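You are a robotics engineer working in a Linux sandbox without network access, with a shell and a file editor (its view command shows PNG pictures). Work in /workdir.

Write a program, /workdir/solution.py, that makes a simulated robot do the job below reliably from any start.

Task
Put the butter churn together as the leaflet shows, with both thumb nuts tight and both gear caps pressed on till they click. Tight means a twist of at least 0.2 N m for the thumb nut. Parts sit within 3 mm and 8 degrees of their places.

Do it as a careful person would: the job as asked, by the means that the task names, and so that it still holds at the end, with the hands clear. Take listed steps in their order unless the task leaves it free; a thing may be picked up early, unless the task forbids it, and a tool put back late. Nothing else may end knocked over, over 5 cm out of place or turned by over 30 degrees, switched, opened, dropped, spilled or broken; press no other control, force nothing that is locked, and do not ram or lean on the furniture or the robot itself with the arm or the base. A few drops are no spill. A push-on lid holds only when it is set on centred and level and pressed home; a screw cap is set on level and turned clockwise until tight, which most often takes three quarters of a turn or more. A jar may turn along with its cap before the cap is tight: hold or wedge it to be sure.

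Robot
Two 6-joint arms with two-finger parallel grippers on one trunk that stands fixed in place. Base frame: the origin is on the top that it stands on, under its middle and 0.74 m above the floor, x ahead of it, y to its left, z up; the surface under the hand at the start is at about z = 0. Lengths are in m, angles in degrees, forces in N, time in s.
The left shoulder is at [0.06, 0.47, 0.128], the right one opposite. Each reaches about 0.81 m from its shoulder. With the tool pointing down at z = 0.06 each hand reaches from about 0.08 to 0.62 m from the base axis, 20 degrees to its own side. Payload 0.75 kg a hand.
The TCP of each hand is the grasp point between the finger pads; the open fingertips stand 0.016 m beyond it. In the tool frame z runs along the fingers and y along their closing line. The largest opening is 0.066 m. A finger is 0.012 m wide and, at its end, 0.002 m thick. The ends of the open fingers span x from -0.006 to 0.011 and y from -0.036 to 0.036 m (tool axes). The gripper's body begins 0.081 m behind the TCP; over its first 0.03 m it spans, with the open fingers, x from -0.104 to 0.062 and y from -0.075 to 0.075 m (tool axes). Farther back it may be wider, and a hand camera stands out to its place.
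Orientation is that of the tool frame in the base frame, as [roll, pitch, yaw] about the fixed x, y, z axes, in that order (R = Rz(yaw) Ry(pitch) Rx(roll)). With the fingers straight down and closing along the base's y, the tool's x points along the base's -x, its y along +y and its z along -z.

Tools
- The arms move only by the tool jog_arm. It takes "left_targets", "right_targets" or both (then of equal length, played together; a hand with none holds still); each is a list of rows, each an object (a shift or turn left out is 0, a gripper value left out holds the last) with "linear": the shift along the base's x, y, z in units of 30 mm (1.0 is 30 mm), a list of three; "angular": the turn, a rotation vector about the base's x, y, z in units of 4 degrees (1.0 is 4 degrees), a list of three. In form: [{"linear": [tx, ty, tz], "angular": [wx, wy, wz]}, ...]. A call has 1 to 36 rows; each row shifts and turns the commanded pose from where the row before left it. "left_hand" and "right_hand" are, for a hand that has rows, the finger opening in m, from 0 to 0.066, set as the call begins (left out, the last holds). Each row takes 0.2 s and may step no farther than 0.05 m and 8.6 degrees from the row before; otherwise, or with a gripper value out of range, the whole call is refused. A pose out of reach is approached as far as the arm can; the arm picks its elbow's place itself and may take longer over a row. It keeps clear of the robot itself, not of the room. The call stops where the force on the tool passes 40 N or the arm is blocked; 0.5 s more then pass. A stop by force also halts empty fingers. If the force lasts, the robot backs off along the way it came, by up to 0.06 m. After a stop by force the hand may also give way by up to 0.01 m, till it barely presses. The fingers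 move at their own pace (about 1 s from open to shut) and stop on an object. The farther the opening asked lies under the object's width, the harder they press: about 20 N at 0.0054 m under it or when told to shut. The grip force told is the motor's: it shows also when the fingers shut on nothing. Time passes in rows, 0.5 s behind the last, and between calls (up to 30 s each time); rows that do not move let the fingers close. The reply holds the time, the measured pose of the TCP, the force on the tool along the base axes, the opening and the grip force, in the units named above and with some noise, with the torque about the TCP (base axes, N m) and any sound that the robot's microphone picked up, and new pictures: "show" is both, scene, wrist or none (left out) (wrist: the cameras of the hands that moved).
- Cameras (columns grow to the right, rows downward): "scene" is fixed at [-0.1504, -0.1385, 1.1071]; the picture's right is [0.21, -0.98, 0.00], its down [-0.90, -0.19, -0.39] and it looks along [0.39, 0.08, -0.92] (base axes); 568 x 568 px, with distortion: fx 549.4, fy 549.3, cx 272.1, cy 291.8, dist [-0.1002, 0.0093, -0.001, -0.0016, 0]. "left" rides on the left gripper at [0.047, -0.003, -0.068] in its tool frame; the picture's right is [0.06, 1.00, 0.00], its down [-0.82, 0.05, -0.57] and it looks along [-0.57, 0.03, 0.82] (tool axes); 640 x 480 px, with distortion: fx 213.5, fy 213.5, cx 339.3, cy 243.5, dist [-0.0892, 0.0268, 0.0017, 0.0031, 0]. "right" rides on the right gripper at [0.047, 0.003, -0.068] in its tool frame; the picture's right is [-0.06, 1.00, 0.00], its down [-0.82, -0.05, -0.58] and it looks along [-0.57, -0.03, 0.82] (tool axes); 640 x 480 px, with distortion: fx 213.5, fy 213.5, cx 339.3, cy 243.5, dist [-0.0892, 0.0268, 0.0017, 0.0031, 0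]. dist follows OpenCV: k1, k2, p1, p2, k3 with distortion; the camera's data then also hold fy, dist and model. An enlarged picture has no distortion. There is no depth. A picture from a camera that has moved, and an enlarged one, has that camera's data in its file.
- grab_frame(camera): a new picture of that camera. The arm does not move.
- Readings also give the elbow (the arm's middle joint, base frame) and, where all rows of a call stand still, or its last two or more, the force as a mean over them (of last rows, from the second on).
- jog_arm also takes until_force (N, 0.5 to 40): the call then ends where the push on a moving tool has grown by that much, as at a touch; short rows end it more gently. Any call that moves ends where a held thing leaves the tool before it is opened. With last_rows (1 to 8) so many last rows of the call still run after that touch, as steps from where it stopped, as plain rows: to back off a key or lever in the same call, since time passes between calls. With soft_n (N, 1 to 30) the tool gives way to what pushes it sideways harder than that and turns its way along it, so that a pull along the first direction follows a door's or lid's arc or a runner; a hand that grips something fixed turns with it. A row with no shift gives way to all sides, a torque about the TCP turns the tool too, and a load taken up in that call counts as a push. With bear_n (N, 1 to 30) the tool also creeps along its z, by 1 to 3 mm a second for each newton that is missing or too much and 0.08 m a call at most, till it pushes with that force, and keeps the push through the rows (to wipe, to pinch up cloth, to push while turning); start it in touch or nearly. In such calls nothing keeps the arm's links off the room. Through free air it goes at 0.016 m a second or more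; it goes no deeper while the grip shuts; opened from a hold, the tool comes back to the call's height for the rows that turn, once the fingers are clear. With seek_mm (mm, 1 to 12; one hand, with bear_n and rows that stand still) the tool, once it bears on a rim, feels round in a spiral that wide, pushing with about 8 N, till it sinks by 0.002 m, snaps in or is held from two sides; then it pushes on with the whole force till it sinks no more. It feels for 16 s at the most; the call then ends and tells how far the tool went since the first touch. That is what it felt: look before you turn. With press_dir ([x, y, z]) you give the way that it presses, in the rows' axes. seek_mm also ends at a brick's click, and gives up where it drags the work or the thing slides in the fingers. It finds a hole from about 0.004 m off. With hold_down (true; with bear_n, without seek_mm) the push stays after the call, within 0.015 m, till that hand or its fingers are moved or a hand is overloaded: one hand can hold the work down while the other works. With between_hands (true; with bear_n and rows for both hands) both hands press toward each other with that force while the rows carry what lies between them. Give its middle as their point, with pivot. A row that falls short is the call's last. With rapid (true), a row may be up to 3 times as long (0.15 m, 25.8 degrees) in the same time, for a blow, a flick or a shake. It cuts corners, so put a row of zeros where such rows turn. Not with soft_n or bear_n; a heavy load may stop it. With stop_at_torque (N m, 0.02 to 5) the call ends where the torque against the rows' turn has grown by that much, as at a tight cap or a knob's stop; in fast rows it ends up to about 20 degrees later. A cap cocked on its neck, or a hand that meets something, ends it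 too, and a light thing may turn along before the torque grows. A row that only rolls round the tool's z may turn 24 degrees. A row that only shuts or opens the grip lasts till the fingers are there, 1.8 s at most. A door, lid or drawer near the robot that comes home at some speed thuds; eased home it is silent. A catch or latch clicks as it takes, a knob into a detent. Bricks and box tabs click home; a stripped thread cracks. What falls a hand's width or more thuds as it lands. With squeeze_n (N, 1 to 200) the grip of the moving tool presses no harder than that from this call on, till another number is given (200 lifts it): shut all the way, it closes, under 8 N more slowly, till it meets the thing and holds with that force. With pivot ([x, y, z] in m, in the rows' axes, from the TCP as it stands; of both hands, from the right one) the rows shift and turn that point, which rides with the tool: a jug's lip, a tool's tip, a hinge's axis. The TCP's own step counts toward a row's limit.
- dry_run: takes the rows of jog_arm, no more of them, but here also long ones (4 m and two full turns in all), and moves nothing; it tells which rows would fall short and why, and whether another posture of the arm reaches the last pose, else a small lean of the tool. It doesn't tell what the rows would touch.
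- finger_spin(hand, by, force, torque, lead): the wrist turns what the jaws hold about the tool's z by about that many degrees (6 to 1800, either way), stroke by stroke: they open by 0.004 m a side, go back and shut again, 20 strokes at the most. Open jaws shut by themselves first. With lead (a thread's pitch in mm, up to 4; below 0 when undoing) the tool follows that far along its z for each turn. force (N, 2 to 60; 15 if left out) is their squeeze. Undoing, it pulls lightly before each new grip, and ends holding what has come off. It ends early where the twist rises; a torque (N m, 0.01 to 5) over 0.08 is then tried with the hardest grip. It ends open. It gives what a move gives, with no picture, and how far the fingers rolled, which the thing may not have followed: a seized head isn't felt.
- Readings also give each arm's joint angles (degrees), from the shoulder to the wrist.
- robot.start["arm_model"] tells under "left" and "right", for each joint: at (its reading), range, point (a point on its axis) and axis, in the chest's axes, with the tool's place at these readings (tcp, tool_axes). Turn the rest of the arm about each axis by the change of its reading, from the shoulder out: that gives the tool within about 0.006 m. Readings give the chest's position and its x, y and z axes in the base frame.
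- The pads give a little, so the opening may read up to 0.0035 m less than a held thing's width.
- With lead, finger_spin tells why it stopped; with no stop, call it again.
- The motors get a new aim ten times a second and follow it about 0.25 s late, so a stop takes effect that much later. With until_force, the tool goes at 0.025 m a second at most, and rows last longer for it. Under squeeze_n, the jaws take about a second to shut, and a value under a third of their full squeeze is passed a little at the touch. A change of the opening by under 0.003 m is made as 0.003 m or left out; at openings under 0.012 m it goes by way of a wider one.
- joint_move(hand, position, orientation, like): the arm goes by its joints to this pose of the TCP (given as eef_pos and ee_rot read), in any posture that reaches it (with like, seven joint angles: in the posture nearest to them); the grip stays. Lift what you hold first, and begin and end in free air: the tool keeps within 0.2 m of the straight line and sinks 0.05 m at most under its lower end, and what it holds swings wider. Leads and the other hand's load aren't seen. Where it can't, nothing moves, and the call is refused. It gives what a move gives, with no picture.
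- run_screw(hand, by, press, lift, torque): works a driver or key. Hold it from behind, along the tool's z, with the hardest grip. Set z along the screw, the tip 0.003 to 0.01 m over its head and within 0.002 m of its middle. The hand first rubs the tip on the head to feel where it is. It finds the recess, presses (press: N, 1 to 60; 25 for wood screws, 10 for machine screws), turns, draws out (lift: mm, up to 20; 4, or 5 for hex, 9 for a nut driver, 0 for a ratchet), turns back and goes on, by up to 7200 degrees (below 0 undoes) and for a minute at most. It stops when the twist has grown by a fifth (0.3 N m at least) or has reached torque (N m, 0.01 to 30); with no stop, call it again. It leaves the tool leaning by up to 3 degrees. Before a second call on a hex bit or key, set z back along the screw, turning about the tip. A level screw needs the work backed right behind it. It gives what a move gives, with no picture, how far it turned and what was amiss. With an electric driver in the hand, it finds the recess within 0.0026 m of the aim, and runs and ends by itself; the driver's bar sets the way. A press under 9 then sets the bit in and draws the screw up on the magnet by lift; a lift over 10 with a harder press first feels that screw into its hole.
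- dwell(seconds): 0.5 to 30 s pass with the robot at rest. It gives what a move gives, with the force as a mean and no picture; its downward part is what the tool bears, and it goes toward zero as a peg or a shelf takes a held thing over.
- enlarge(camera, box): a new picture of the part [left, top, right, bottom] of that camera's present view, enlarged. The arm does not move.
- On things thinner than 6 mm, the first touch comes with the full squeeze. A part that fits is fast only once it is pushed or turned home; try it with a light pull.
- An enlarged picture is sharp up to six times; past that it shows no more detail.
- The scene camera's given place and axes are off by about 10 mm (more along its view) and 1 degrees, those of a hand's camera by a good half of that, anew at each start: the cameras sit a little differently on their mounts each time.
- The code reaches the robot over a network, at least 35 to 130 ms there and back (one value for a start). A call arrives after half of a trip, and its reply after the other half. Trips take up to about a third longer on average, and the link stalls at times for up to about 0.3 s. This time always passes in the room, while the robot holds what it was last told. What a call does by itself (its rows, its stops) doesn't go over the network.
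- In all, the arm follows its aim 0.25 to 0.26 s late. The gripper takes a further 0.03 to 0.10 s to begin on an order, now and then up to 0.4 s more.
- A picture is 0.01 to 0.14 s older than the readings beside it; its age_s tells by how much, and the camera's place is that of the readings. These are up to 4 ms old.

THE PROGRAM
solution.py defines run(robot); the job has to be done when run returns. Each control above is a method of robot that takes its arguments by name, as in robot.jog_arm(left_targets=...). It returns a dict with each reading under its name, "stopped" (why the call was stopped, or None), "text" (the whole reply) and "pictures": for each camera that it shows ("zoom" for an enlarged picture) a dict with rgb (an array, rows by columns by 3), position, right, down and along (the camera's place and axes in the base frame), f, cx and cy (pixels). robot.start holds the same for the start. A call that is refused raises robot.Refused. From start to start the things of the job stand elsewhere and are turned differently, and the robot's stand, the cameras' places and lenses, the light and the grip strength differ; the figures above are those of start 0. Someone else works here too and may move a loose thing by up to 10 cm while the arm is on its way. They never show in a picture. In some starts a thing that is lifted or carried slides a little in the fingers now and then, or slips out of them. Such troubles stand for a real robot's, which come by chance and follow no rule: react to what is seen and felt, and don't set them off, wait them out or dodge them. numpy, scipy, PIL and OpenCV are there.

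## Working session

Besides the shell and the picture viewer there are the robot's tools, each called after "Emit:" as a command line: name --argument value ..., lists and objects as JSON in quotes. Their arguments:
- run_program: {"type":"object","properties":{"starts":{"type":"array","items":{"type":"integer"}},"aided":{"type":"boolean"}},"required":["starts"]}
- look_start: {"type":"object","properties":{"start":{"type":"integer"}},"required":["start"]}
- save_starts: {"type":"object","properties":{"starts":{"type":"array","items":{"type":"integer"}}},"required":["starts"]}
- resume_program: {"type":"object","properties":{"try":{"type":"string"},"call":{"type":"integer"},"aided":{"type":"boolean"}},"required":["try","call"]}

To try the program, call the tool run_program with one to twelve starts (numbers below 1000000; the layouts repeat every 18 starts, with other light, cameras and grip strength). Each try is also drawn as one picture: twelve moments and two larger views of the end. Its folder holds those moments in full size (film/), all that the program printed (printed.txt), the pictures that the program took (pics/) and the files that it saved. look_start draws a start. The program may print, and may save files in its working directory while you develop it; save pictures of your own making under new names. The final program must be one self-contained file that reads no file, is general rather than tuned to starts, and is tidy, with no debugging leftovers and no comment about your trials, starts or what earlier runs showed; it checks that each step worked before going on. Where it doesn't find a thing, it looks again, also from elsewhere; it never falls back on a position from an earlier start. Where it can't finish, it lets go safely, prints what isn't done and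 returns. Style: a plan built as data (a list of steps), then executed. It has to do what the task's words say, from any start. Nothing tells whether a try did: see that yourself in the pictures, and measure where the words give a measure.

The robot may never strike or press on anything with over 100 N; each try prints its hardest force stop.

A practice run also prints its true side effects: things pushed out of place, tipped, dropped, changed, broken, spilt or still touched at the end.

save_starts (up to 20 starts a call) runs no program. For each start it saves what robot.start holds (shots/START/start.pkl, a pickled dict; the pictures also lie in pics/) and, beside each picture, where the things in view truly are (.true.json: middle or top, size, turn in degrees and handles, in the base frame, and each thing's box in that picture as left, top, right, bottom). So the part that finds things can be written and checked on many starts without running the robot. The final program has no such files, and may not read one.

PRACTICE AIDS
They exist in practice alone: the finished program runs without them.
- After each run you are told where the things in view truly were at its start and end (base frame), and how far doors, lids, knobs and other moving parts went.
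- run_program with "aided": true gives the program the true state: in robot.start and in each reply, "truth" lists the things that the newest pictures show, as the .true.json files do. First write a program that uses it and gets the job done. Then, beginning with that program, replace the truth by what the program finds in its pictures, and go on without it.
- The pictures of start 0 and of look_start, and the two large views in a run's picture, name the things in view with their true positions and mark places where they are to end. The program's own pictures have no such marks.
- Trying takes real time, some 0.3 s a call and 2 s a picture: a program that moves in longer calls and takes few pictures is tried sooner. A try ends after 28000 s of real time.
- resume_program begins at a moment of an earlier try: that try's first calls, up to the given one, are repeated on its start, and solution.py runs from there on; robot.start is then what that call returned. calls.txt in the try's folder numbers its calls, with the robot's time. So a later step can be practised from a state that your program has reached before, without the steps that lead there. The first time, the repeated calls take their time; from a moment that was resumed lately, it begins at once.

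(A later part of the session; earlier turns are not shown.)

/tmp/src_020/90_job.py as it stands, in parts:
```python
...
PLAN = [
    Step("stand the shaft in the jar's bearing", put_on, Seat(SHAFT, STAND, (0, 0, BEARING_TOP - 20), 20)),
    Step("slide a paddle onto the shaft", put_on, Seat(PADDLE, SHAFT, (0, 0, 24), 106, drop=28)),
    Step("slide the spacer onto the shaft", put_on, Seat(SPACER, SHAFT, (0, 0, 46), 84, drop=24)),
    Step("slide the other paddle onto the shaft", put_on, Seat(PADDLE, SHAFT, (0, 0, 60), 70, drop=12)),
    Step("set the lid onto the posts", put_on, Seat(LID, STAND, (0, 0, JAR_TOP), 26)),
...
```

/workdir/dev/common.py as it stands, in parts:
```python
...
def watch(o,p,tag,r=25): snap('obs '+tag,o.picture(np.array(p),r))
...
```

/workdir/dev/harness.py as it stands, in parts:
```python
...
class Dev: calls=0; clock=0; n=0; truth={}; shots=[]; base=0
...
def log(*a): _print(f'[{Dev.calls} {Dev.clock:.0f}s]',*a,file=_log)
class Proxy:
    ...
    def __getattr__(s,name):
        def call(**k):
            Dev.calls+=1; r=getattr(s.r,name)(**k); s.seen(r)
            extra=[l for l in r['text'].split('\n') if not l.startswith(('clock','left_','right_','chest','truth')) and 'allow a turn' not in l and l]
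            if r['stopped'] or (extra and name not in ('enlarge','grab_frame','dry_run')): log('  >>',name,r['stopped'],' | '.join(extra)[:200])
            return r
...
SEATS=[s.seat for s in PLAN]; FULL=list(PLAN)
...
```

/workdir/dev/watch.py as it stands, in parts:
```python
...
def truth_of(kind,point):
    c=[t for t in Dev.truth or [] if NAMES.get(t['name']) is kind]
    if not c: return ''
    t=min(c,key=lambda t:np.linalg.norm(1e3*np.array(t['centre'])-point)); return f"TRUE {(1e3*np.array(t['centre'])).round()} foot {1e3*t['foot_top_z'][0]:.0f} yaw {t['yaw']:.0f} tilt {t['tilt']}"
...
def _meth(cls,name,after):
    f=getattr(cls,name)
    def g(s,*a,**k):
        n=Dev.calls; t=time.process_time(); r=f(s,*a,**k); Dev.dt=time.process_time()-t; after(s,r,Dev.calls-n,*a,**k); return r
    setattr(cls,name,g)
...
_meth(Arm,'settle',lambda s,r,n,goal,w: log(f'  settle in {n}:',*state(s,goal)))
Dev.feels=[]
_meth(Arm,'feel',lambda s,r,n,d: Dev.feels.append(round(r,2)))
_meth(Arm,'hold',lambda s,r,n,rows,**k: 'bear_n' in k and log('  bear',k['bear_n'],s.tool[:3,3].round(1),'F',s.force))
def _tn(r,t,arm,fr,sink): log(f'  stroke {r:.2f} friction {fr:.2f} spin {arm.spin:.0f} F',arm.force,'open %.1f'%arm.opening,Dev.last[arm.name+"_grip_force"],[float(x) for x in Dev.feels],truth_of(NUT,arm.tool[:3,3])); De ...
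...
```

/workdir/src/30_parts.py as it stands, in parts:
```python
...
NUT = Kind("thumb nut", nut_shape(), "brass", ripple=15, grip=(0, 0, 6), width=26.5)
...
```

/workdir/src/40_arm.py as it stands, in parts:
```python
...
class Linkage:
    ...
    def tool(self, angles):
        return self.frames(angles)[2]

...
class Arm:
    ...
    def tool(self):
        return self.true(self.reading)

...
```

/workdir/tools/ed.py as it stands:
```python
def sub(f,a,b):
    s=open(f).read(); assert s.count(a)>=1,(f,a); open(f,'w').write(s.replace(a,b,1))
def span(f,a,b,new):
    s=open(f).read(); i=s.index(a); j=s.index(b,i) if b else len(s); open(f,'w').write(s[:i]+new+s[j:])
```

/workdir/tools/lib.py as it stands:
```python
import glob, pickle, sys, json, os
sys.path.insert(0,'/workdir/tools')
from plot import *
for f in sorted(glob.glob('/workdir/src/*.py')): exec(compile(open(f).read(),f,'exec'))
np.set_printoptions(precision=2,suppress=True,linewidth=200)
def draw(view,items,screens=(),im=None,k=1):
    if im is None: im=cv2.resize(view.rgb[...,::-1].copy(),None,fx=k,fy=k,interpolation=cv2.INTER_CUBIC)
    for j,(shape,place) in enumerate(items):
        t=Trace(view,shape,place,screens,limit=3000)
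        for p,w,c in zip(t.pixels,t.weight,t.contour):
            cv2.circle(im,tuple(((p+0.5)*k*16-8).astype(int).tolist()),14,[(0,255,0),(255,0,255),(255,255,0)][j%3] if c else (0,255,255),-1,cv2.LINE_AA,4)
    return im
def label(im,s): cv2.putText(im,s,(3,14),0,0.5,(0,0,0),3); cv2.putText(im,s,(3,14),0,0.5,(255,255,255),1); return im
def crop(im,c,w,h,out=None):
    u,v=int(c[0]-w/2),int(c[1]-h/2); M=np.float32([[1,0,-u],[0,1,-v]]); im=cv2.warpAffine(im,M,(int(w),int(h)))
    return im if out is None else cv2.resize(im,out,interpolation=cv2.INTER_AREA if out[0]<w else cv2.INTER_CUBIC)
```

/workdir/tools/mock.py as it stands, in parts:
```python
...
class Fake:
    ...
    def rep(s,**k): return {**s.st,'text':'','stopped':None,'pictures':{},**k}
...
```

```bash
cd /workdir; cat src/80_hands.py src/85_steps.py src/90_job.py
```

```text
# ---------------------------------------------------------------- taking and setting down

class Descent:
    """Lowers a tool on the plumb line through its goal. The arm is soft, so it has met something
    when it falls behind its command and reads more than the force of its own friction."""

    def __init__(self, arm, goal):
        self.arm, self.goal = arm, goal
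        self.behind = self.friction = 0.0

    @property
    def height(self):
        return self.arm.tool[2, 3] - self.goal[2, 3]

    @property
    def astray(self):
        return np.linalg.norm(self.arm.tool[:2, 3] - self.goal[:2, 3])

    @property
    def push(self):
        return self.arm.force[2] - self.friction

    def step(self, down, steering):
        before, miss = self.height, change(self.arm.tool, self.goal)
        self.arm.nudge(np.r_[steering * miss[:2], -down], 0.5 * miss[3:] * (steering > 0))
        self.behind = max(0.0, self.behind + down - (before - self.height))
        if before - self.height > 0.7 * down > 1:
            self.friction = np.clip(self.arm.force[2], 0, 6)

    def approach(self, height, within):
        """Comes down through free air to that height, and at most `within` mm off the line."""
        for retreat in (10, 10, 0):
            for _ in range(16):
                room = self.height - height
                if room < 1.5 and self.astray < within or room < -1:
                    break
                self.step(np.clip(room / (1.5 if self.astray < within else 3), 0, 10), 0.6)
            self.behind = 0.0
            if self.astray < within or not retreat:
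                return self.arm.relax()
            self.arm.nudge(retreat * Z)

    def sink(self, height, stride=3.0, patience=8.0):
        """Goes on down to that height; False if something stops the tool first."""
        while self.height > height + 0.4:
            if self.push > patience or self.behind > (patience if self.push > 2 else 12):
                return False
            self.step(np.clip(self.height - height + 0.5, 1.5, stride), 0.5 * (self.push < 2.5))
            self.behind *= 0.9
        return True

    def wiggle(self, point, degrees):
        """Turns to and fro about the plumb line through that point, and keeps the push meanwhile."""
        arm, before = self.arm, self.height
        arm.follow([arm.told(pose(point) @ turn(Z, degrees * np.sin(phase)) @ pose(-point) @ arm.tool)
                    for phase in np.linspace(0, 2 * np.pi, 21)[1:]])
        self.behind = max(0.0, self.behind - (before - self.height))

    def ease(self, extra=0.0):
        self.arm.nudge((self.behind + extra) * Z)
        self.behind = 0.0


def headroom(thing):
    """How far above its grip the tool has to be for the fingertips to clear the part."""
    return apply(thing.place, thing.kind.hull.corners)[:, 2].max() + 8 - apply(thing.place, thing.kind.grip)[2]


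def overlooking(point):
    return [upright(point, azimuth, lean) for azimuth in range(-180, 180, 20) for lean in (0, 20, 40)]


def look_at(scene, thing, way):
    """Looks closely at a loose part, if there is a way to take it then from above that grip."""
    if way.arm:
        arm, hover = way.arm, shift(z=headroom(thing) + 20) @ thing.place @ inverse(way.grip)
    else:
        arm, hover = Planner(scene, thing).best_pose(overlooking(thing.middle + (thing.kind.size + 45) * Z), 0, 66)
    scene.travel(arm, hover, 66)
    measure_loose(scene, arm, thing, hover)


def lift_clear(scene, arm):
    """Lifts the held part straight up, off any guide that it may be on."""
    thing = arm.load
    corners, obstacles = apply(arm.tool @ thing.grip, thing.kind.hull.corners), scene.obstacles()
    below = np.linalg.norm(obstacles[:, :2] - corners[:, :2].mean(0), axis=1) < thing.kind.radius
    rise = np.max(obstacles[below, 2], initial=0) + 15 - corners[:, 2].min()
    arm.go(shift(z=np.clip(rise, 20, 140)) @ arm.tool, 8)


def take(scene, thing, way):
    """Pinches the part and lifts it."""
    arm, tool, rise = way.arm, thing.place @ inverse(way.grip), headroom(thing)
    scene.misses.append((thing.kind, arm, tool))
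    scene.travel(arm, shift(z=rise + 16) @ tool, way.jaws)
    thing.seen_by = None
    descent = Descent(arm, tool)
    descent.approach(rise, 1.5)
    if not descent.sink(-0.2, 6) and descent.height > 2.5:
        raise Setback(f"the fingers met something beside the {thing.kind.name}")
    descent.ease()
    thing.origin, thing.grip, arm.load = thing.place, inverse(arm.tool) @ thing.place, thing
    arm.grip(0)
    measure_load(arm)
    lift_clear(scene, arm)


def let_go(arm, height):
    """Opens the fingers a little and draws them straight up to that height."""
    width = arm.load.kind.width if arm.load else arm.opening
    arm.unload()
    arm.grip(width + 8)
    arm.go(shift(z=max(height - arm.tool[2, 3], 10)) @ arm.tool, 12)


def set_down(scene, arm, end, within=np.inf):
    """Sets the held part down and lets go; False if it is stopped more than `within` mm too high."""
    scene.travel(arm, shift(z=42) @ end @ inverse(arm.load.grip))
    for offset in ((0, 0), *polar(2, np.arange(4) * 90)):
        measure_load(arm)
        descent = Descent(arm, shift(*offset) @ end @ inverse(arm.load.grip))
        descent.approach(24, 1.2)
        descent.sink(6, 4)
        descent.sink(-8, patience=5)
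        if descent.height < within:
            descent.ease()
            let_go(arm, arm.tool[2, 3] + 35)
            return True
        descent.ease(16)
    return False


def put_aside(scene, arm, seat):
    """Puts the held part back where it stood or, if it did not stand or has slid, on a bare spot."""
    lift_clear(scene, arm)
    thing, place = arm.load, seat.place(scene)
    planner, home = Planner(scene, thing), thing.origin
    stood = angle_between(home[:3, 2], Z) < 8 and home[2, 3] < PLATE_TOP + 5
    if not (stood and planner.best_end(arm, thing.grip, [(0, home, 30)])[0] < np.inf and set_down(scene, arm, home, 9)):
        options = (planner.best_end(arm, thing.grip, planner.ends_on(spot, place, thing.grip)) for spot in planner.spots(place))
        set_down(scene, arm, next((end for cost, end in options if cost < np.inf and arm.reaches(end @ inverse(thing.grip))), home))


def fetch(scene, seat):
    """Takes a part for that seat in a grip that suits it, setting it down on the way where that
    helps. Gives the arm that holds it."""
    place = seat.place(scene)
    thing = min(scene.loose(seat.kind), key=lambda thing: gap(thing.place, place) + 1000 * thing.tries)
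    thing.tries += 1
    for _ in range(10):
        way = Planner(scene, thing).plan(seat)
        if thing.seen_by is None or way.arm not in (thing.seen_by, None):
            look_at(scene, thing, way)
        elif way.arm:
            take(scene, thing, way)
            if way.direct:
                return way.arm
            set_down(scene, way.arm, way.end)
            scene.misses.pop()
        else:
            break
    thing.seen_by = None
    raise Setback(f"no hand can bring the {thing.kind.name} to its place")


# ---------------------------------------------------------------- putting a part on

@dataclass(eq=False)
class Seat:
    """The place of a part, `at` a point of its host. The part meets its guide `entry` mm above that
    and may be let go up to `drop` mm above it, to slide home by its weight. Till it is fastened it
    may stand `proud` by so many mm."""

    kind: Kind
    host: Kind
    at: tuple
    entry: float
    drop: float = 0
    proud: float = 3.5

    def place(self, scene):
        """The seat, on the plumb line through the guide's mouth."""
        host = scene.fitted(self.host)[0].place
        return pose(apply(host, self.at + self.entry * Z) - self.entry * Z) @ turn(Z, heading(host) + meshing(scene, self.kind))

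    def ends(self, place):
        return [(drop / 8, shift(z=drop) @ place @ turn(Z, spin), self.entry + 10 - drop)
                for spin in range(0, 360, self.kind.period or 15) for drop in {0, self.drop / 2, self.drop}]


def meshing(scene, kind):
    """By how many degrees a gear has to be turned on its host for the teeth to mesh."""
    if kind not in (WHEEL, GEAR):
        return 0.0
    lid = heading(scene.fitted(LID)[0].place)
    shaft = heading(scene.fitted(SHAFT)[0].place) - lid
    if kind is WHEEL:
        return -wrapped(shaft, GEAR.ripple) * WHEEL.ripple / GEAR.ripple
    wheel = heading(scene.fitted(WHEEL)[0].place) - lid
    return np.clip(wrapped(-wheel * GEAR.ripple / WHEEL.ripple - shaft, GEAR.ripple), -3, 3)


def churn_top(scene):
    return max(apply(part.place, part.kind.height * Z)[2] for part in scene.fitted())


def bring(scene, arm, seat):
    """Brings the held part above its guide and measures both. Gives the part's turn on its seat,
    and the height above the seat at which it may be let go."""
    thing, place = arm.load, seat.place(scene)
    cost, end = Planner(scene, thing).best_end(arm, thing.grip, seat.ends(place))
    if cost == np.inf:
        raise Setback(f"the {thing.kind.name} sits askew in the fingers")
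    within = inverse(place) @ end
    spin, drop = pose(axes=within), within[2, 3]
    stand, host = scene.fitted(STAND)[0], scene.fitted(seat.host)[0]

    def hover_at(height):
        tool = seat.place(scene) @ spin @ inverse(thing.grip)
        tool = arm.raised(tool, tool[2, 3] + height)
        scene.travel(arm, tool)
        return tool

    if place[2, 3] + seat.entry < JAR_TOP:
        hover = hover_at(STUD_TOP + 10 - place[2, 3])
        measure_churn(scene, stereo(scene, arm, hover, churn_shape(scene), stand.place, [stand.middle], 100), 2, 15)
    hover = hover_at(seat.entry + 28)
    measure_load(arm)
    mouths = apply(seat.place(scene), [(*hole, seat.entry - 5) for hole in thing.kind.holes])
    views = stereo(scene, arm, hover, churn_shape(scene), stand.place, mouths, 32)
    measure_churn(scene, views, 0.3 * len(mouths) ** 2, 8)
    if host is not stand:
        prior = firmness(0.4, 0.3, 1, 5) if host.kind is SHAFT else firmness(0.6, 0.3, 0.2, 0.3)
        host.place = measure_fitted(scene, views, host, [host.place], prior, 2).place
    hover_at(seat.entry + 28)
    return spin, drop


def lower(scene, arm, seat):
    """Lowers the held part on its guide. Where it catches, it is wiggled, or lifted a little and
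    tried again a shade to the side."""
    kind = seat.kind
    spin, drop = bring(scene, arm, seat)
    place, height = seat.place(scene) @ spin, seat.entry + 4
    for offset in ((0, 0), (0, 0), *polar(1.1, np.array([0, 120, 240])), *polar(1.8, np.array([60, 180, 300]))):
        if not measure_load(arm):
            raise Setback(f"the {kind.name} cannot be made out in the fingers")
        descent = Descent(arm, shift(*offset) @ place @ inverse(arm.load.grip))
        if angle_between(arm.tool[:3, 2], descent.goal[:3, 2]) > 12:
            raise Setback(f"the {kind.name} has tipped in the fingers")
        descent.approach(height, 0.7)
        descent.sink(max(height - 8, drop), 2)
        for degrees in (0, 7, 14) if kind.period == 90 else (0,):
            if degrees:
                descent.wiggle(place[:3, 3], degrees)
            if descent.sink(drop or -1.5, 3.5) or descent.height < drop + seat.proud:
                return descent.ease()
        height = descent.height + 3
        descent.ease(9)
    raise Setback(f"the {kind.name} does not go on")


def inspect(scene, arm, seat, thing):
    """Looks at the part and tells how high it stands above its seat; it counts as endlessly high
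    if it is not on its guide."""
    kind, stand = thing.kind, scene.fitted(STAND)[0]

    def home():
        place = seat.place(scene)
        return place @ turn(Z, heading(inverse(place) @ thing.place))

    views = stereo(scene, arm, arm.raised(arm.tool, churn_top(scene) + 35), kind.shape, home(),
                   [apply(home(), kind.middle)], max(1.15 * kind.size + 10, 35))
    measure_churn(scene, [arm.picture(apply(stand.place, 100 * Z), 110)] + views, 2, 10, [(kind.shape, home())] * (not thing.fitted))
    heights = np.linspace(0, seat.entry, 2 + int(seat.entry / 8))
    guesses = [guess for height in heights for guess in spun(kind, shift(z=height) @ home())]
    found = measure_fitted(scene, views, thing, guesses, firmness(1.5, 5, 2, 5), 0)
    thing.place, thing.seen_by = found.place, arm
    miss = difference(home(), found.place)
    if found.score < 0.3 or np.linalg.norm(miss[:2]) > 2.8 or thing.tilt > 6 or miss[2] < -3:
        return np.inf
    return miss[2]


def check(scene, seat, proud, arm=None):
    """Makes sure that the part is on its guide, and stands no higher than that above its seat."""
    thing = scene.seated[seat]
    if arm is None:
        point = np.r_[seat.place(scene)[:2, 3], churn_top(scene) + 45]
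        arm, hover = Planner(scene, thing).best_pose(overlooking(point), 0, 66)
        scene.travel(arm, hover, 66)
    height = inspect(scene, arm, seat, thing)
    if height > seat.proud:
        thing.fitted, thing.seen_by = False, None
        del scene.seated[seat]
        raise Setback(f"the {thing.kind.name} is not on its seat")
    thing.place, thing.fitted = pose(thing.place[:3, 3]) @ turn(Z, heading(thing.place)), True
    if height > proud:
        raise Setback(f"the {thing.kind.name} is not yet down")


def put_on(scene, seat):
    """Takes a part, puts it on its guide and sees that it has gone down."""
    if seat in scene.seated:
        return check(scene, seat, seat.proud)
    if not scene.loose(seat.kind):
        raise Lost(f"no {seat.kind.name} is to be seen")
    arm = fetch(scene, seat)
    thing = arm.load
    try:
        lower(scene, arm, seat)
    except Lost:
        if arm.load or np.linalg.norm((thing.place - seat.place(scene))[:2, 3]) > 12:
            raise
    scene.seated[seat] = thing
    let_go(arm, max(churn_top(scene), apply(thing.place, seat.kind.height * Z)[2]) + 35)
    check(scene, seat, seat.proud, arm)
    scene.misses.clear()


# ---------------------------------------------------------------- fastening

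def come_above(scene, seat, tools, jaws):
    """Brings the handiest arm above one of the tool poses, which are given from the part's origin.
    Gives the descent to that pose."""
    thing = scene.seated[seat]
    arm, tool = Planner(scene, thing).best_pose([pose(thing.place[:3, 3]) @ tool for tool in tools], 30, jaws)
    tool = pose(-thing.place[:3, 3]) @ tool
    if thing.seen_by is not arm:
        scene.travel(arm, pose(thing.place[:3, 3] + 30 * Z) @ tool, 50)
        check(scene, seat, seat.proud, arm)
    scene.travel(arm, pose(thing.place[:3, 3] + 25 * Z) @ tool, jaws)
    thing.seen_by = None
    return Descent(arm, pose(thing.place[:3, 3]) @ tool)


NUT_PINCH, WRIST_END = 19.5 * Z, 166
FIRST_TWIST, PROOF_TWISTS = 0.15, (0.28, 0.28, 0.27, 0.26, 0.25, 0.24, 0.23, 0.22, 0.21, 0.21)


def pinch_nut(scene, arm, nut):
    """Winds the open hand back, centres it on the nut by sight and shuts it."""
    arm.grip(NUT.width + 12)
    arm.roll(-WRIST_END - arm.spin, 22)
    view = arm.picture(nut.middle, 30)
    found = best_fit([view], NUT.shape, spun(NUT, nut.place), firmness(3, 1.5, 0.5, 8), 10)
    if found.score < 0.4:
        raise Setback("the thumb nut is not to be seen between the fingers")
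    move_churn(scene, shift(*(found.place - nut.place)[:2, 3]) @ scene.fitted(STAND)[0].place)
    nut.place = pose(found.place[:3, 3]) @ turn(Z, heading(found.place))
    arm.settle(upright(nut.place[:3, 3] + NUT_PINCH, heading(arm.tool @ turn(Y, 180))) @ shift(x=-0.5), 1.2)
    arm.grip(0)
    if abs(arm.opening - NUT.width) > 5:
        raise Setback("the fingers did not shut on the thumb nut")


def tighten(scene, seat):
    """Runs the nut down in long strokes. Once it resists, it gets short slow ones, till it has twice
    taken more than the twist that makes it tight; less is asked each time that the fingers slip."""
    descent = come_above(scene, seat, [upright(NUT_PINCH, azimuth) for azimuth in range(-180, 180, 30)], NUT.width + 12)
    arm, nut = descent.arm, scene.seated[seat]
    descent.approach(12, 1.5)
    descent.sink(1, 6)
    asked, proofs, resists = list(PROOF_TWISTS), 0, False
    for stroke in range(30):
        if proofs == 2 or not asked:
            break
        pinch_nut(scene, arm, nut)
        if resists:
            resists = arm.roll(16, 2, stop_at_torque=asked.pop(0))
            proofs += resists
        else:
            resists = arm.roll(WRIST_END - arm.spin, 10, 1.5 if stroke else 5, stop_at_torque=FIRST_TWIST)
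    let_go(arm, churn_top(scene) + 35)
    check(scene, seat, 2.5, arm)
    if not proofs:
        raise Setback("the thumb nut does not get tight")


def press(scene, seat):
    """Presses on the cap with the shut fingertips, harder each time, till it clicks."""
    tools = [upright(CAP.height * Z, azimuth, lean) @ pose(-FINGERTIP) for azimuth in range(-180, 180, 15) for lean in (0, 10, 20)]
    descent = come_above(scene, seat, tools, 0)
    arm, clicks = descent.arm, descent.arm.clicks
    descent.approach(4, 0.8)
    descent.sink(-seat.proud, patience=6)
    for force in (12, 20, 30):
        if arm.clicks == clicks:
            arm.hold(15, bear_n=force, press_dir=[0, 0, -1])
    arm.back_off()
    let_go(arm, churn_top(scene) + 35)
    arm.grip(40)
    check(scene, seat, 2.8 if arm.clicks > clicks else 1.5, arm)


# ---------------------------------------------------------------- the job

@dataclass(eq=False)
class Step:
    words: str
    action: object
    seat: Seat


LEFT_POST, RIGHT_POST = (Seat(NUT, STAND, (x, 0, LID_LEVEL + LID_THICKNESS - 0.8), 18.5, proud=9) for x in (-POST_SPAN, POST_SPAN))
SHAFT_PIN = Seat(CAP, SHAFT, (0, 0, 122), 8, proud=7)
AXLE_PIN = Seat(CAP, LID, (*AXLE, 28), 8, proud=7)

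PLAN = [
    Step("stand the shaft in the jar's bearing", put_on, Seat(SHAFT, STAND, (0, 0, BEARING_TOP - 20), 20)),
    Step("slide a paddle onto the shaft", put_on, Seat(PADDLE, SHAFT, (0, 0, 24), 106, drop=28)),
    Step("slide the spacer onto the shaft", put_on, Seat(SPACER, SHAFT, (0, 0, 46), 84, drop=24)),
    Step("slide the other paddle onto the shaft", put_on, Seat(PADDLE, SHAFT, (0, 0, 60), 70, drop=12)),
    Step("set the lid onto the posts", put_on, Seat(LID, STAND, (0, 0, LID_LEVEL), 24.5)),
    Step("set a thumb nut onto the left post", put_on, LEFT_POST),
    Step("tighten the left thumb nut", tighten, LEFT_POST),
    Step("set the other thumb nut onto the right post", put_on, RIGHT_POST),
    Step("tighten the right thumb nut", tighten, RIGHT_POST),
    Step("slide the bushing into the lid", put_on, Seat(BUSHING, SHAFT, (0, 0, 92.2), 37.8)),
    Step("set the crank wheel onto the lid's axle", put_on, Seat(WHEEL, LID, (*AXLE, BOSS_TOP), 22.8)),
    Step("set the small gear onto the shaft", put_on, Seat(GEAR, SHAFT, (0, 0, 108.6), 21.4)),
    Step("set a gear cap onto the shaft", put_on, SHAFT_PIN),
    Step("press the shaft's cap home", press, SHAFT_PIN),
    Step("set the other gear cap onto the axle", put_on, AXLE_PIN),
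    Step("press the axle's cap home", press, AXLE_PIN),
]
SETBACKS_FOR_A_STEP, SETBACKS_IN_ALL = 8, 24


def free_hands(scene, seat):
    """Sets down what a hand holds, and draws a hand that is at work up and away."""
    for arm in scene.arms:
        if arm.load:
            put_aside(scene, arm, seat)
        elif scene.travel_room(arm, arm.tool, scene.obstacles()) < 12:
            let_go(arm, arm.tool[2, 3] + 40)


def open_steps(scene, done):
    """The steps still to do; a part that has come off has to be put on again."""
    return [step for step in PLAN if step not in done or step.seat not in scene.seated]


def run(robot):
    scene, done, setbacks, lost = Scene(robot), [], [], True
    while steps := open_steps(scene, done):
        step = steps[0]
        if setbacks.count(step) >= SETBACKS_FOR_A_STEP or len(setbacks) >= SETBACKS_IN_ALL:
            break
        try:
            free_hands(scene, step.seat)
            if lost:
                survey(scene, [seat.kind for seat in {later.seat for later in steps} - {*scene.seated}])
            lost = False
            step.action(scene, step.seat)
            done.append(step)
            print(f"done: {step.words}")
        except (Setback, robot.Refused) as trouble:
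            print(f"setback ({step.words}): {trouble}")
            setbacks.append(step)
            lost = lost or isinstance(trouble, Lost)
    finish(scene, steps)


def finish(scene, steps):
    """Empties and parks the hands, and tells what is not done."""
    for _ in range(3):
        with suppress(Setback, scene.robot.Refused):
            free_hands(scene, (steps or PLAN)[0].seat)
            for arm in scene.arms:
                scene.park(arm)
            break
    for step in steps:
        print(f"not done: {step.words}")
```

```bash
cd /workdir; cat src/72_search.py; cat tools/mock.py tools/fake.py tools/plans.py
```

```text
# ---------------------------------------------------------------- searching the table

LOOKOUTS = ((280, 620, 15), (300, 470, 0), (170, 330, 0), (330, 290, 45), (350, 100, -10), (200, 90, -50), (250, 260, -80))
LEFT_LIMIT = 535
HUES = {"red": (1.09, 0.05, 0.3), "green": (-0.85, -0.43, 0.3), "blue": (-0.46, 0.75, 0.25),
        "brass": (0.02, -0.5, 0.18), "white": (-0.14, 0.28, 0.1), "table": (0.03, 0.02, 0.13), "drab": (0.03, 0.02, 0.35)}


def look_around(scene):
    """A round of pictures from both hands; each round is taken from somewhat other places."""
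    dx, dy = polar(25 * (scene.surveys > 0), 137.5 * scene.surveys)
    swivel = 15 * ((scene.surveys + 1) % 3 - 1)
    scene.surveys += 1
    views = []
    for arm in scene.arms:
        scene.park(arm)
    for arm, side in zip(scene.arms, (1, -1)):
        for x, y, azimuth in LOOKOUTS:
            if arm.mount_score < 0.8:
                locate_camera(arm)
            scene.travel(arm, upright((x + dx, min(side * y + dy, LEFT_LIMIT), 255), side * azimuth + swivel), 66)
            views.append(arm.survey_picture())
    return views


def tones(scene, views):
    """For each view an image of redness, blueness and brightness, as compared with the table's."""
    sides = [place[1, 3] for place in scene.boards.values()]
    table = Map((100, min(sides) - 150), (460, max(sides) + 150), 8)
    bare = scene.ground(np.dstack([table.points, table.points[..., :1]])) == 0
    mixer = np.float32([[1, 0, 1 / 3], [-1, -1, 1 / 3], [0, 1, 1 / 3]])
    images = [np.log(view.blurred(0.6) + 8) @ mixer for view in views]
    samples = {arm: [] for arm in scene.arms}
    for view, image in zip(views, images):
        flat, seen = table.sample(view, image, 0)
        samples[view.arm].append(flat[seen & bare])
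    medians = {arm: np.median(np.vstack(found), 0) for arm, found in samples.items()}
    return [image - medians[view.arm] for view, image in zip(views, images)]


def on_feet(scene, points, margin):
    feet = [(arm.linkage.shoulder, 100) for arm in scene.arms] + [(0 * Z, 60)]
    return np.any([np.linalg.norm(points[..., :2] - foot[:2], axis=-1) < radius + margin for foot, radius in feet], 0)


class Chart(Map):
    """What a round of pictures shows at one height, seen from above: how much each spot has each
    hue and, as "wood", how much it stands out from its ground."""

    def __init__(self, scene, views, images, low, high, height):
        super().__init__(low, high, 2)
        self.height = height
        self.ground = scene.ground(np.dstack([self.points, self.points[..., :1]])).astype(np.float32)
        plain = cv2.morphologyEx(self.ground, cv2.MORPH_GRADIENT, np.ones((9, 9))) == 0
        self.cues, total = dict.fromkeys([*HUES, "wood"], 0), 0.02
        for view, image in zip(views, images):
            flat, seen = self.sample(view, image, height)
            redness, blueness, light = np.moveaxis(flat, 2, 0)
            weight = seen / (1 + np.sum((self.points - view.eye[:2]) ** 2, 2, dtype=np.float32) / (view.eye[2] - height) ** 2) ** 3
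            total += weight
            for hue, (red, blue, spread) in HUES.items():
                self.cues[hue] += weight * np.exp(-((redness - red) ** 2 + (blueness - blue) ** 2) / (2 * spread ** 2))
            board = self.ground == BOARD_HEIGHT
            for region in (seen & board, seen & ~board):
                light = light - region * (np.median(light[region]) if region.any() else 0)
            level = cv2.medianBlur(np.clip(128 + 100 * light * seen, 0, 255).astype(np.uint8), 35) / 100 - 1.28
            self.cues["wood"] += weight * np.where(plain, np.clip(np.abs(light - level) / 0.22 - 0.25, 0, 1), 0.15)
        self.cues = {name: np.float32(cue / total) for name, cue in self.cues.items()}
        self.cues["foreign"], dyed = (np.float32(1 - 0.02 / total - self.cues[hue]) for hue in ("table", "drab"))
        self.cues["brass"] += 0.4 * self.cues["white"]
        busy = ((dyed > 0.5) | (self.cues["wood"] > 0.5) & (self.ground == 0)) & ~on_feet(scene, self.points, 15)
        self.cloth = np.uint8(busy)
        for operation, size in ((cv2.MORPH_CLOSE, 13), (cv2.MORPH_OPEN, 21)):
            self.cloth = cv2.morphologyEx(self.cloth, operation, cv2.getStructuringElement(cv2.MORPH_ELLIPSE, (size, size)))

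    def match(self, cue, shape, reach):
        """How much more of the cue lies where the shape is 1 than where it is -1, for each spot."""
        stencil = self.stencil(shape, reach)
        stencil = np.where(stencil > 0, 1 / np.sum(stencil > 0), stencil / np.sum(stencil < 0))
        return cv2.filter2D(self.cues[cue], -1, stencil, borderType=cv2.BORDER_CONSTANT)

    def hints(self, kind):
        """Score, middle and turn of the spots that look like a part of that kind."""
        turns = {PADDLE: spins(kind), SHAFT: [turn(Z, spin) @ turn(Y, 90) for spin in range(0, 180, 9)]}.get(kind, [np.eye(4)])

        def outline(axes):
            def shape(points):
                local = apply(inverse(axes), np.c_[points.reshape(-1, 2), np.full(points[..., 0].size, -100)]) + kind.middle
                inside = kind.shape.hides(local, 1e6 * axes[2, :3]).reshape(points.shape[:2])
                away = cv2.distanceTransform(np.uint8(~inside), cv2.DIST_L2, 3) * self.pitch
                return inside - 1.0 * ((away > 5) & (away < 16))
            return shape

        scores = np.array([self.match(kind.hue, outline(axes), int(kind.size) + 16) for axes in turns])
        best = scores.max(0)
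        cells = np.argwhere((best == cv2.dilate(best, np.ones((13, 13)))) & (best > 0.1))
        heights = self.ground + (5 if kind is SHAFT else kind.height / 2) if self.height < 20 else 0 * best + self.height
        return [(best[i, j], np.r_[self.points[i, j], heights[i, j]], turns[scores[:, i, j].argmax()]) for i, j in cells]


def nearest_views(views, point, count=3):
    seeing = [view for view in views if view.shows(np.array([point]))[0]] or views
    return sorted(seeing, key=lambda view: np.linalg.norm(view.eye - point))[:count]


def find_stand(scene, views):
    """The stand is looked for where it was or, at first, between the boards."""
    if scene.fitted():
        guesses = [scene.fitted(STAND)[0].place @ turn(Z, spin) for spin in range(-30, 31, 6)]
    else:
        middle = np.mean([place[:3, 3] for place in scene.boards.values()], 0)
        guesses = [pose(middle) @ turn(Z, spin) for spin in range(-132, -45, 6)]
        scene.things.insert(0, Thing(STAND, guesses[0], fitted=True))
    near, shape, starts = nearest_views(views, guesses[0][:3, 3], 6), churn_shape(scene), []
    for view in near:
        slid = sorted((hit for guess in guesses for hit in slide(view, shape, guess, 130)), key=lambda hit: -hit[0])
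        starts += [shift(*view.on_level(view.project(apply(place, 20 * Z)), 20)[:2]) @ pose(axes=place) for _, place in slid[:3]]
    found = best_fit(near[:5], shape, starts + [guesses[len(guesses) // 2]], firmness(15, 1, 0.1, 5), 0, reaches=(10, 6, 4, 3, 2))
    if found.score < 0.25:
        raise Lost("the stand is not to be seen")
    move_churn(scene, found.place)


def find_leaflet(chart):
    """The place of the middle of the leaflet's foot."""
    def foot(spin):
        def shape(points):
            ahead, aside = np.moveaxis(points @ turn(Z, spin)[:2, :2], -1, 0)
            behind, within = (ahead > 4) & (ahead < 40), np.abs(aside) < 205
            return (behind & within) - 1.0 * (within & (ahead < -4) & (ahead > -40) | behind & (np.abs(np.abs(aside) - 270) < 50))
        return shape

    turns = range(-15, 16, 3)
    scores = np.array([chart.match("foreign", foot(spin), 330) for spin in turns]) * (chart.points[..., 0] > 400)
    spin, *cell = np.unravel_index(scores.argmax(), scores.shape)
    return shift(*chart.points[tuple(cell)] - [4, 0]) @ turn(Z, turns[spin])


def out_of_bounds(scene, leaflet, points):
    """Which points lie on the robot's feet or behind the leaflet's foot."""
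    ahead, aside, _ = apply(inverse(leaflet), points).T
    return (ahead > 0) & (np.abs(aside) < 260) | on_feet(scene, points, 5)


def find_clutter(scene, chart, leaflet):
    """Balls for the leaflet and for other large things that have no part in the job."""
    heights = np.minimum(3 * chart.pitch * cv2.distanceTransform(chart.cloth, cv2.DIST_L2, 3), 55)[::5, ::5]
    points = np.dstack([chart.points[::5, ::5], heights - 5])[heights > 0]
    keep = ~out_of_bounds(scene, leaflet, points)
    for thing in scene.things:
        keep &= np.linalg.norm((points - thing.middle)[:, :2], axis=1) > thing.kind.size + 25
    return np.vstack([placed(leaflet, LEAFLET_BALLS), np.c_[points[keep], np.full(keep.sum(), 5)]])


def find_parts(scene, views, charts, leaflet, wanted):
    """Puts a thing into the scene for each of the kinds, at its likeliest spot."""
    stand = scene.fitted(STAND)[0]
    cloth = cv2.blur(np.float32(charts[0].cloth), (35, 35))

    def credit(kind, score, middle):
        taken = [other for other in scene.things if (kind.hue in (other.kind.hue, "wood") or {kind, other.kind} <= {*LOOKALIKES, WHEEL})
                 and np.linalg.norm(other.middle - middle) < (8 if other.fitted and middle[2] > 20 else other.kind.radius + 8)]
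        bearing = kind is BUSHING and middle[2] < 110 and np.linalg.norm((middle - stand.middle)[:2]) < 62
        if taken or bearing or out_of_bounds(scene, leaflet, middle):
            return 0
        cell = tuple(np.clip((middle[:2] - charts[0].low) / charts[0].pitch, 0, np.array(cloth.shape) - 1).astype(int))
        amid_cloth = cloth[cell] ** 2 * (kind not in (LID, WHEEL) and middle[2] < 25)
        doubts = sum(other is kind and np.linalg.norm(point - middle) < 15 for other, point in scene.false_hints)
        return score * 0.3 ** (doubts + 3 * amid_cloth + (middle[2] > 25) / 3)

    def sightings(kind):
        hints = [hint for chart in (charts if kind.hue != "wood" else charts[:1]) for hint in chart.hints(kind)]
        if kind is SHAFT:
            hints.append((1, apply(scene.boards["dasher board"], (*HOLDER, HOLDER_FLOOR)) + kind.middle, np.eye(4)))
        rated = sorted(((credit(kind, *hint[:2]), *hint[1:]) for hint in hints), key=lambda hint: -hint[0])
        for rating, middle, axes in [hint for hint in rated[:7] if hint[0] > 0.05 * rated[0][0]]:
            turns = [axes, axes @ turn(Y, 180)] if axes[2, 2] < 0.5 else [axes] if kind is PADDLE else spins(kind)
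            guesses = [pose(middle) @ axes @ pose(-kind.middle) for axes in turns]
            found = best_fit(nearest_views(views, middle), kind.shape, guesses, firmness(5, 3, 3, 6), 8, reaches=FAR)
            yield np.log(found.score * rating + 1e-6), Thing(kind, found.place)

    def worth(choice):
        things = [thing for _, thing in choice if thing]
        clashes = sum(np.linalg.norm(a.middle - b.middle) < a.kind.radius + 4 for a, b in combinations(things, 2))
        return sum(value for value, _ in choice) - 100 * clashes

    for group in ((LID,), (WHEEL,), (CAP,), (SPACER,), LOOKALIKES, (SHAFT,), (PADDLE,)):
        seen = {kind: [*sightings(kind), (-20, None)] for kind in group if kind in wanted}
        choice = max(product(*(seen[kind] for kind in wanted if kind in group)), key=worth)
        scene.things += [thing for _, thing in choice if thing]


def study(scene, views, wanted):
    find_stand(scene, views)
    scene.things = [thing for thing in scene.things if thing.fitted or thing in scene.seated.values()]
    images = tones(scene, views)
    middle = scene.fitted(STAND)[0].middle[:2]
    charts = [Chart(scene, views, images, (10, -830), (640, 830), 15)]
    if scene.surveys > 1:
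        charts += [Chart(scene, views, images, middle - 130, middle + 130, height) for height in (32, 60, 85, 110, 135, 155)]
    leaflet = find_leaflet(charts[0])
    find_parts(scene, views, charts, leaflet, wanted)
    scene.clutter = find_clutter(scene, charts[0], leaflet)
    return charts, leaflet


def survey(scene, wanted):
    """Looks over the whole table for the boards, the stand, the leaflet and the wanted kinds of parts."""
    views = look_around(scene)
    boards, score = calibrate(scene.arms, views)
    if score < 0.3:
        raise Lost("the boards are not to be seen")
    scene.boards = boards
    study(scene, views, wanted)
# runs the whole program on a kinematic robot with perfect sight, to catch exceptions
exec(open('/workdir/tools/plans.py').read().split("if __name__")[0])
Ro=Rotation
class Fake:
    class Refused(Exception): pass
    def __init__(s,start):
        s.start=start; s.st=dict(start); s.mount={n:np.linalg.inv(s.T(n))@s.C(start['pictures'][n]) for n in ('left','right')}; s.spun=0
    def T(s,n): T=np.eye(4); T[:3,3]=s.st[n+'_eef_pos']; T[:3,:3]=Ro.from_euler('xyz',s.st[n+'_ee_rot'],degrees=True).as_matrix(); return T
    def C(s,p): T=np.eye(4); T[:3,3]=p['position']; T[:3,:3]=np.c_[p['right'],p['down'],p['along']]; return T
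    def rep(s,**k): return {**s.st,'text':'','stopped':None,'pictures':{},**k}
    def jog_arm(s,**k):
        for n,arm in zip(('left','right'),SC.arms):
            T=s.T(n)
            for r in k.get(n+'_targets',[]):
                assert np.linalg.norm(r['linear'])*30<=50,r
                assert np.linalg.norm(r['angular'])*4<=8.6 or abs(unit(r['angular'])@T[:3,2])>.999 and np.linalg.norm(r['angular'])<=6,r
                T[:3,3]+=np.array(r['linear'])*.03; T[:3,:3]=Ro.from_rotvec(np.radians(r['angular'])*4).as_matrix()@T[:3,:3]; s.st['clock']+=.2
            s.st[n+'_eef_pos']=list(T[:3,3]); s.st[n+'_ee_rot']=list(Ro.from_matrix(T[:3,:3]).as_euler('xyz',degrees=True))
            if n+'_hand' in k: s.st[n+'_opening']=k[n+'_hand'] or (arm.load.kind.width/1e3 if arm.load else .026)
            s.spun+='stop_at_torque' in k; s.st[n+'_wrist_torque']=[0,0,.4*(s.spun>6)]
        s.st['clock']+=.6
        return s.rep()
    def grab_frame(s,camera,**k):
        C=s.T(camera)@s.mount[camera]; p={**s.start['pictures'][camera],'position':C[:3,3],'right':C[:3,0],'down':C[:3,1],'along':C[:3,2]}
        return s.rep(pictures={camera:p,'zoom':p})
    enlarge=grab_frame
    def dry_run(s,**k): return s.rep(text='every row is in reach')
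def best_fit(views,shape,guesses,*a,**k): return Fit(guesses[0],.7,100,None)
def find_pose(views,kind,middle,*a): return Fit(pose(middle-kind.middle),.5,100,None)
def find_stand(*a): pass
def survey(scene,wanted): pass
for s in map(int,sys.argv[1:]):
    SC=layout(s); r=Proxy(Fake(SC.robot.start)); SC.robot=r
    for a in SC.arms: a.robot=r
    _S=Scene; Scene=lambda robot:SC; run(r); Scene=_S
# crude fake robot to catch exceptions before a real run
import pickle,sys,numpy as np,importlib.util,os
from scipy.spatial.transform import Rotation as Ro
class Fake:
    class Refused(Exception): pass
        D=pickle.load(open(path,'rb')); s.start=D['start']; s.D=D; s.st={k:v for k,v in s.start.items()}; s.n=0
        s.mount={n:np.linalg.inv(s.T(n))@s.C(s.start['pictures'][n]) for n in ('left','right')}; s.i={'left':0,'right':0}
    def T(s,n): T=np.eye(4); T[:3,3]=s.st[n+'_eef_pos']; T[:3,:3]=Ro.from_euler('xyz',s.st[n+'_ee_rot'],degrees=True).as_matrix(); return T
    def C(s,p): T=np.eye(4); T[:3,3]=p['position']; T[:3,:3]=np.c_[p['right'],p['down'],p['along']]; return T
    def rep(s,**k): s.n+=1; return {**s.st,'text':'','stopped':None,'pictures':{},**k}
    def jog_arm(s,**k):
        for n in ('left','right'):
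            T=s.T(n)
            for r in k.get(n+'_targets',[]):
                assert np.linalg.norm(r['linear'])*30<=50 and np.linalg.norm(r['angular'])*4<=8.6,r
                T[:3,3]+=np.array(r['linear'])*.03; T[:3,:3]=Ro.from_rotvec(np.radians(r['angular'])*4).as_matrix()@T[:3,:3]
            s.st[n+'_eef_pos']=list(T[:3,3]); s.st[n+'_ee_rot']=list(Ro.from_matrix(T[:3,:3]).as_euler('xyz',degrees=True))
            if n+'_hand' in k: s.st[n+'_opening']=k[n+'_hand']
        return s.rep()
    def pic(s,n,p):
        if n=='scene': return s.start['pictures']['scene']
        C=s.T(n)@s.mount[n]; return {**p,'position':C[:3,3],'right':C[:3,0],'down':C[:3,1],'along':C[:3,2]}
    def grab_frame(s,camera):
        if camera=='scene': return s.rep(pictures={camera:s.pic(camera,None)})
        L=[d for d in s.D['out'] if d['hand']==camera and d['tag']=='raw']; p=L[s.i[camera]%6]['pic']; s.i[camera]+=1
        return s.rep(pictures={camera:p if s.i[camera]<=6 else s.pic(camera,p)})
    def enlarge(s,camera,box): return s.rep(pictures={'zoom':s.pic(camera,[d for d in s.D['out'] if d['hand']==camera.replace('scene','left') and d['tag']=='finger'][0]['pic'])})
    def dry_run(s,**k): return s.rep(text='every row is in reach')
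    def __getattr__(s,n): return lambda **k: s.rep()
os.makedirs('/tmp/fake_start0',exist_ok=True); os.chdir('/tmp/fake_start0')
import runpy; G=runpy.run_path('/workdir/solution.py')
r=Fake(f'/workdir/runs/009_start{sys.argv[1] if len(sys.argv)>1 else 0}/survey.pkl'); G['run'](r); print('calls',r.n)
# offline: what the planner does in each layout (truth places, nominal arms)
exec(open('/workdir/tools/lib.py').read())
import time
exec(open('/workdir/dev/harness.py').read()); exec(open('/workdir/dev/watch.py').read()); print=_print
class R:
    def dry_run(s,**k): return {'text':''}
def layout(s):
    r=R(); r.start=pickle.load(open(f'/workdir/shots/{s}/start.pkl','rb')); T=json.load(open(f'/workdir/shots/{s}/pics/000_scene.true.json')); T=T if isinstance(T,list) else T['things']
    scene=Scene(r); scene.boards={t['name']:true_place(t) for t in T if t['name'] in BOARDS}
    for t in T:
        if t['name']=='churn stand': scene.things.insert(0,Thing(STAND,true_place(t),fitted=True))
        elif t['name'] in NAMES: scene.things.append(Thing(NAMES[t['name']],true_place(t)))
        if t['name']=='churn leaflet': scene.clutter=placed(true_place(t)@turn(Z,90)@shift(-96),LEAFLET_BALLS)
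    for t in scene.things:
        if t.kind not in (STAND,SHAFT): t.place[2,3]=scene.ground(t.place[None,:3,3])[0]
    return scene
def play(scene,seat,th):
    for _ in range(4):
        way=Planner(scene,th).plan(seat)
        if way.arm is None: break
        th.place=way.end
        if angle_between(th.place[:3,2],Z)<45: th.place=pose(np.r_[th.middle[:2],apply(th.place,th.kind.hull.corners)[:,2].min()])@turn(Z,heading(th.place))
        if way.direct: break
    p=seat.place(scene); th.place=pose(p[:3,3],way.end if way.arm else p); th.fitted=True; scene.seated[seat]=th
if __name__=='__main__':
  for s in map(int,sys.argv[1:]):
    scene=layout(s); print('layout',s,scene.things[0].place[:2,3])
    for seat in dict.fromkeys(SEATS):
        if scene.loose(seat.kind): play(scene,seat,scene.loose(seat.kind)[0])
```

```bash
cd /workdir; cat > /tmp/u.py <<'EOF'
exec(open('/workdir/tools/ed.py').read())
span('/workdir/dev/watch.py',"Dev.feels=[]\n","_meth(Arm,'hold'","""_meth(Arm,'roll',lambda s,r,n,deg,*a,**k: 'stop_at_torque' in k and log(f'  stroke {deg:.0f} asked {k["stop_at_torque"]} stopped {r} spin {s.spin:.0f} F',s.force,'T',Dev.last[s.name+'_wrist_torque'],'open %.1f'%s.opening,Dev.last[s.name+"_grip_force"],truth_of(NUT,s.tool[:3,3])))
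""")
EOF
cat tools/ed.py; python3 /tmp/u.py; grep -n "feel\|_tn\|_meth(Arm,'hold'" dev/watch.py
```

```text
def sub(f,a,b):
    s=open(f).read(); assert s.count(a)>=1,(f,a); open(f,'w').write(s.replace(a,b,1))
def span(f,a,b,new):
    s=open(f).read(); i=s.index(a); j=s.index(b,i) if b else len(s); open(f,'w').write(s[:i]+new+s[j:])
53:_meth(Arm,'hold',lambda s,r,n,rows,**k: 'bear_n' in k and log('  bear',k['bear_n'],s.tool[:3,3].round(1),'F',s.force))
54:def _tn(r,t,arm,fr,sink): log(f'  stroke {r:.2f} friction {fr:.2f} spin {arm.spin:.0f} F',arm.force,'open %.1f'%arm.opening,Dev.last[arm.name+"_grip_force"],[float(x) for x in Dev.feels],truth_of(NUT,arm.tool[:3,3])); Dev.feels.clear()
55:_wrap('turn_nut',_tn)
```

```bash
cd /workdir; sed -i '54,55d' dev/watch.py
cat > /tmp/u.py <<'EOF'
exec(open('/workdir/tools/ed.py').read())
sub('/workdir/dev/harness.py',"and 'allow a turn' not in l and l]","and 'allow a turn' not in l and 'stops so far' not in l and l]")
sub('/workdir/tools/mock.py',"        return s.rep()\n    def grab","        return s.rep(stopped='the torque grew' if 'stop_at_torque' in k and s.spun%7>3 else None)\n    def grab")
open('/workdir/dev/parts.py','w').write('''
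# shortened plans by start
def shorten(steps):
    PLAN[:]=[FULL[i] for i in steps]
_survey=survey
def survey(scene,wanted):
    _survey(scene,[seat.kind for seat in set(SEATS)-set(scene.seated)])
''')
EOF
python3 /tmp/u.py; time python3 tools/mock.py 0 | tail -30
```

```text
[825 940s]   sink 4.0 True in 5: off [0. 0. 3.] F [0.8 0.1 0.3] rot [ 0.  0. -0.] open 16.7 behind 0.0
[827 942s]   sink -1.5 True in 2: off [ 0.  0. -2.] F [0.8 0.1 0.3] rot [-0.  0. -0.] open 16.7 behind 0.0
[835 948s]   INSPECT gear cap height 0.0 miss [0. 0. 0.]  
done: set a gear cap onto the shaft
[835 948s] STEP 13 press the shaft's cap home
[840 953s]   approach 4.0 in 4: off [0.4 0.1 5.2] F [0.8 0.1 0.3] rot [0. 0. 0.] open 26.0
[844 956s]   sink -7.0 True in 4: off [ 0.   0.  -6.8] F [0.8 0.1 0.3] rot [ 0. -0. -0.] open 26.0 behind 0.0
[845 960s]   bear 12 [270.7   0.9 171.7] F [0.8 0.1 0.3]
[846 963s]   bear 20 [270.7   0.9 171.7] F [0.8 0.1 0.3]
[847 967s]   bear 30 [270.7   0.9 171.7] F [0.8 0.1 0.3]
[856 974s]   INSPECT gear cap height 0.0 miss [0. 0. 0.]  
done: press the shaft's cap home
[856 974s] STEP 14 set the other gear cap onto the axle
[856 974s]   WAY gear cap [395. 432.   7.] left cost 8.7 jaws 33 pick az -73 slant 10 slack 34 | end az -66 slant 10 slack 15 at [324.  11. 150.] 0.7s
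[861 985s]   WAY gear cap [395. 432.   7.] left cost 8.7 jaws 33 pick az -75 slant 10 slack 34 | end az -66 slant 10 slack 15 at [324.  11. 150.] 0.7s
[866 991s]   approach 15.5 in 4: off [ 0.4  0.1 16.2] F [0.8 0.1 0.3] rot [-0.  0.  0.] open 32.7
[869 993s]   sink -0.2 True in 3: off [ 0.1  0.  -0.7] F [0.8 0.1 0.3] rot [ 0. -0.  0.] open 32.7 behind 0.0
[886 1012s]   approach 12.0 in 5: off [ 0.4  0.1 12.5] F [0.8 0.1 0.3] rot [-0.  0. -0.] open 16.7
[891 1016s]   sink 4.0 True in 5: off [0. 0. 3.] F [0.8 0.1 0.3] rot [ 0.  0. -0.] open 16.7 behind 0.0
[893 1017s]   sink -1.5 True in 2: off [ 0.  0. -2.] F [0.8 0.1 0.3] rot [ 0.  0. -0.] open 16.7 behind 0.0
[901 1024s]   INSPECT gear cap height 0.0 miss [0. 0. 0.]  
done: set the other gear cap onto the axle
[901 1024s] STEP 15 press the axle's cap home
[906 1029s]   approach 4.0 in 4: off [0.4 0.  5.2] F [0.8 0.1 0.3] rot [-0. -0.  0.] open 26.0
[910 1032s]   sink -7.0 True in 4: off [ 0.   0.  -6.8] F [0.8 0.1 0.3] rot [-0. -0.  0.] open 26.0 behind 0.0
[911 1035s]   bear 12 [323.6  12.  173.2] F [0.8 0.1 0.3]
[912 1039s]   bear 20 [323.6  12.  173.2] F [0.8 0.1 0.3]
[913 1043s]   bear 30 [323.6  12.  173.2] F [0.8 0.1 0.3]
[922 1053s]   INSPECT gear cap height 0.0 miss [0. 0. 0.]  
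done: press the axle's cap home
real	0m23.612s
user	0m24.333s
sys	0m0.212s
```

```bash
cd /workdir; (time python3 tools/plans.py 0 1 2 3 4 5 6 7 8 > /tmp/pl_a.txt) 2>&1 | grep real & (python3 tools/plans.py 9 10 11 12 13 14 15 16 17 > /tmp/pl_b.txt); wait; cat /tmp/pl_a.txt /tmp/pl_b.txt | grep -E "layout|none|FERRY" | cut -c1-200
```

```text
real	1m30.760s
layout 0 [270.   2.]
layout 1 [325. -51.]
[0 0s]   WAY small gear [451. -54.   6.] none 2.0s
layout 2 [325. -52.]
layout 3 [332.  -2.]
layout 4 [ 318. -140.]
[0 0s]   WAY paddle [269. 199.  23.] FERRY left cost 7.6 jaws 40 pick az -40 slant 10 slack 30 | end az -60 slant 10 slack 13 at [ 165. -100.    0.] 1.2s
[0 0s]   WAY thumb nut [ 209. -487.    7.] none 2.5s
[0 0s]   WAY bushing [348. 245.  20.] FERRY left cost 5.5 jaws 41 pick az -38 slant 0 slack 41 | end az -90 slant 0 slack 24 at [165. -10.   0.] 4.2s
[0 0s]   WAY gear cap [403. 187.  19.] FERRY left cost 6.6 jaws 33 pick az -36 slant 0 slack 31 | end az -75 slant 0 slack 31 at [165.  35.   0.] 4.9s
layout 5 [295.   0.]
layout 6 [324.  -6.]
layout 7 [ 313. -148.]
[0 0s]   WAY paddle [278. 198.  23.] FERRY left cost 5.6 jaws 40 pick az -45 slant 0 slack 42 | end az -90 slant 0 slack 19 at [150. -40.   0.] 1.0s
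[0 0s]   WAY thumb nut [ 315. -277.    7.] none 2.9s
[0 0s]   WAY bushing [372. 179.  20.] FERRY left cost 5.9 jaws 41 pick az -36 slant 0 slack 33 | end az -90 slant 0 slack 21 at [165. -25.   0.] 4.4s
layout 8 [318. -40.]
layout 9 [318. -40.]
layout 10 [313. -45.]
layout 11 [315. -40.]
layout 12 [268.  10.]
layout 13 [290.   3.]
layout 14 [ 318. -240.]
[0 0s]   WAY small gear [ 426. -376.    6.] FERRY right cost 12.8 jaws 42 pick az -96 slant 10 slack 39 | end az -0 slant 10 slack 26 at [ 360. -470.   12.] 1.2s
layout 15 [274. -56.]
layout 16 [303. -47.]
layout 17 [278.   0.]
```

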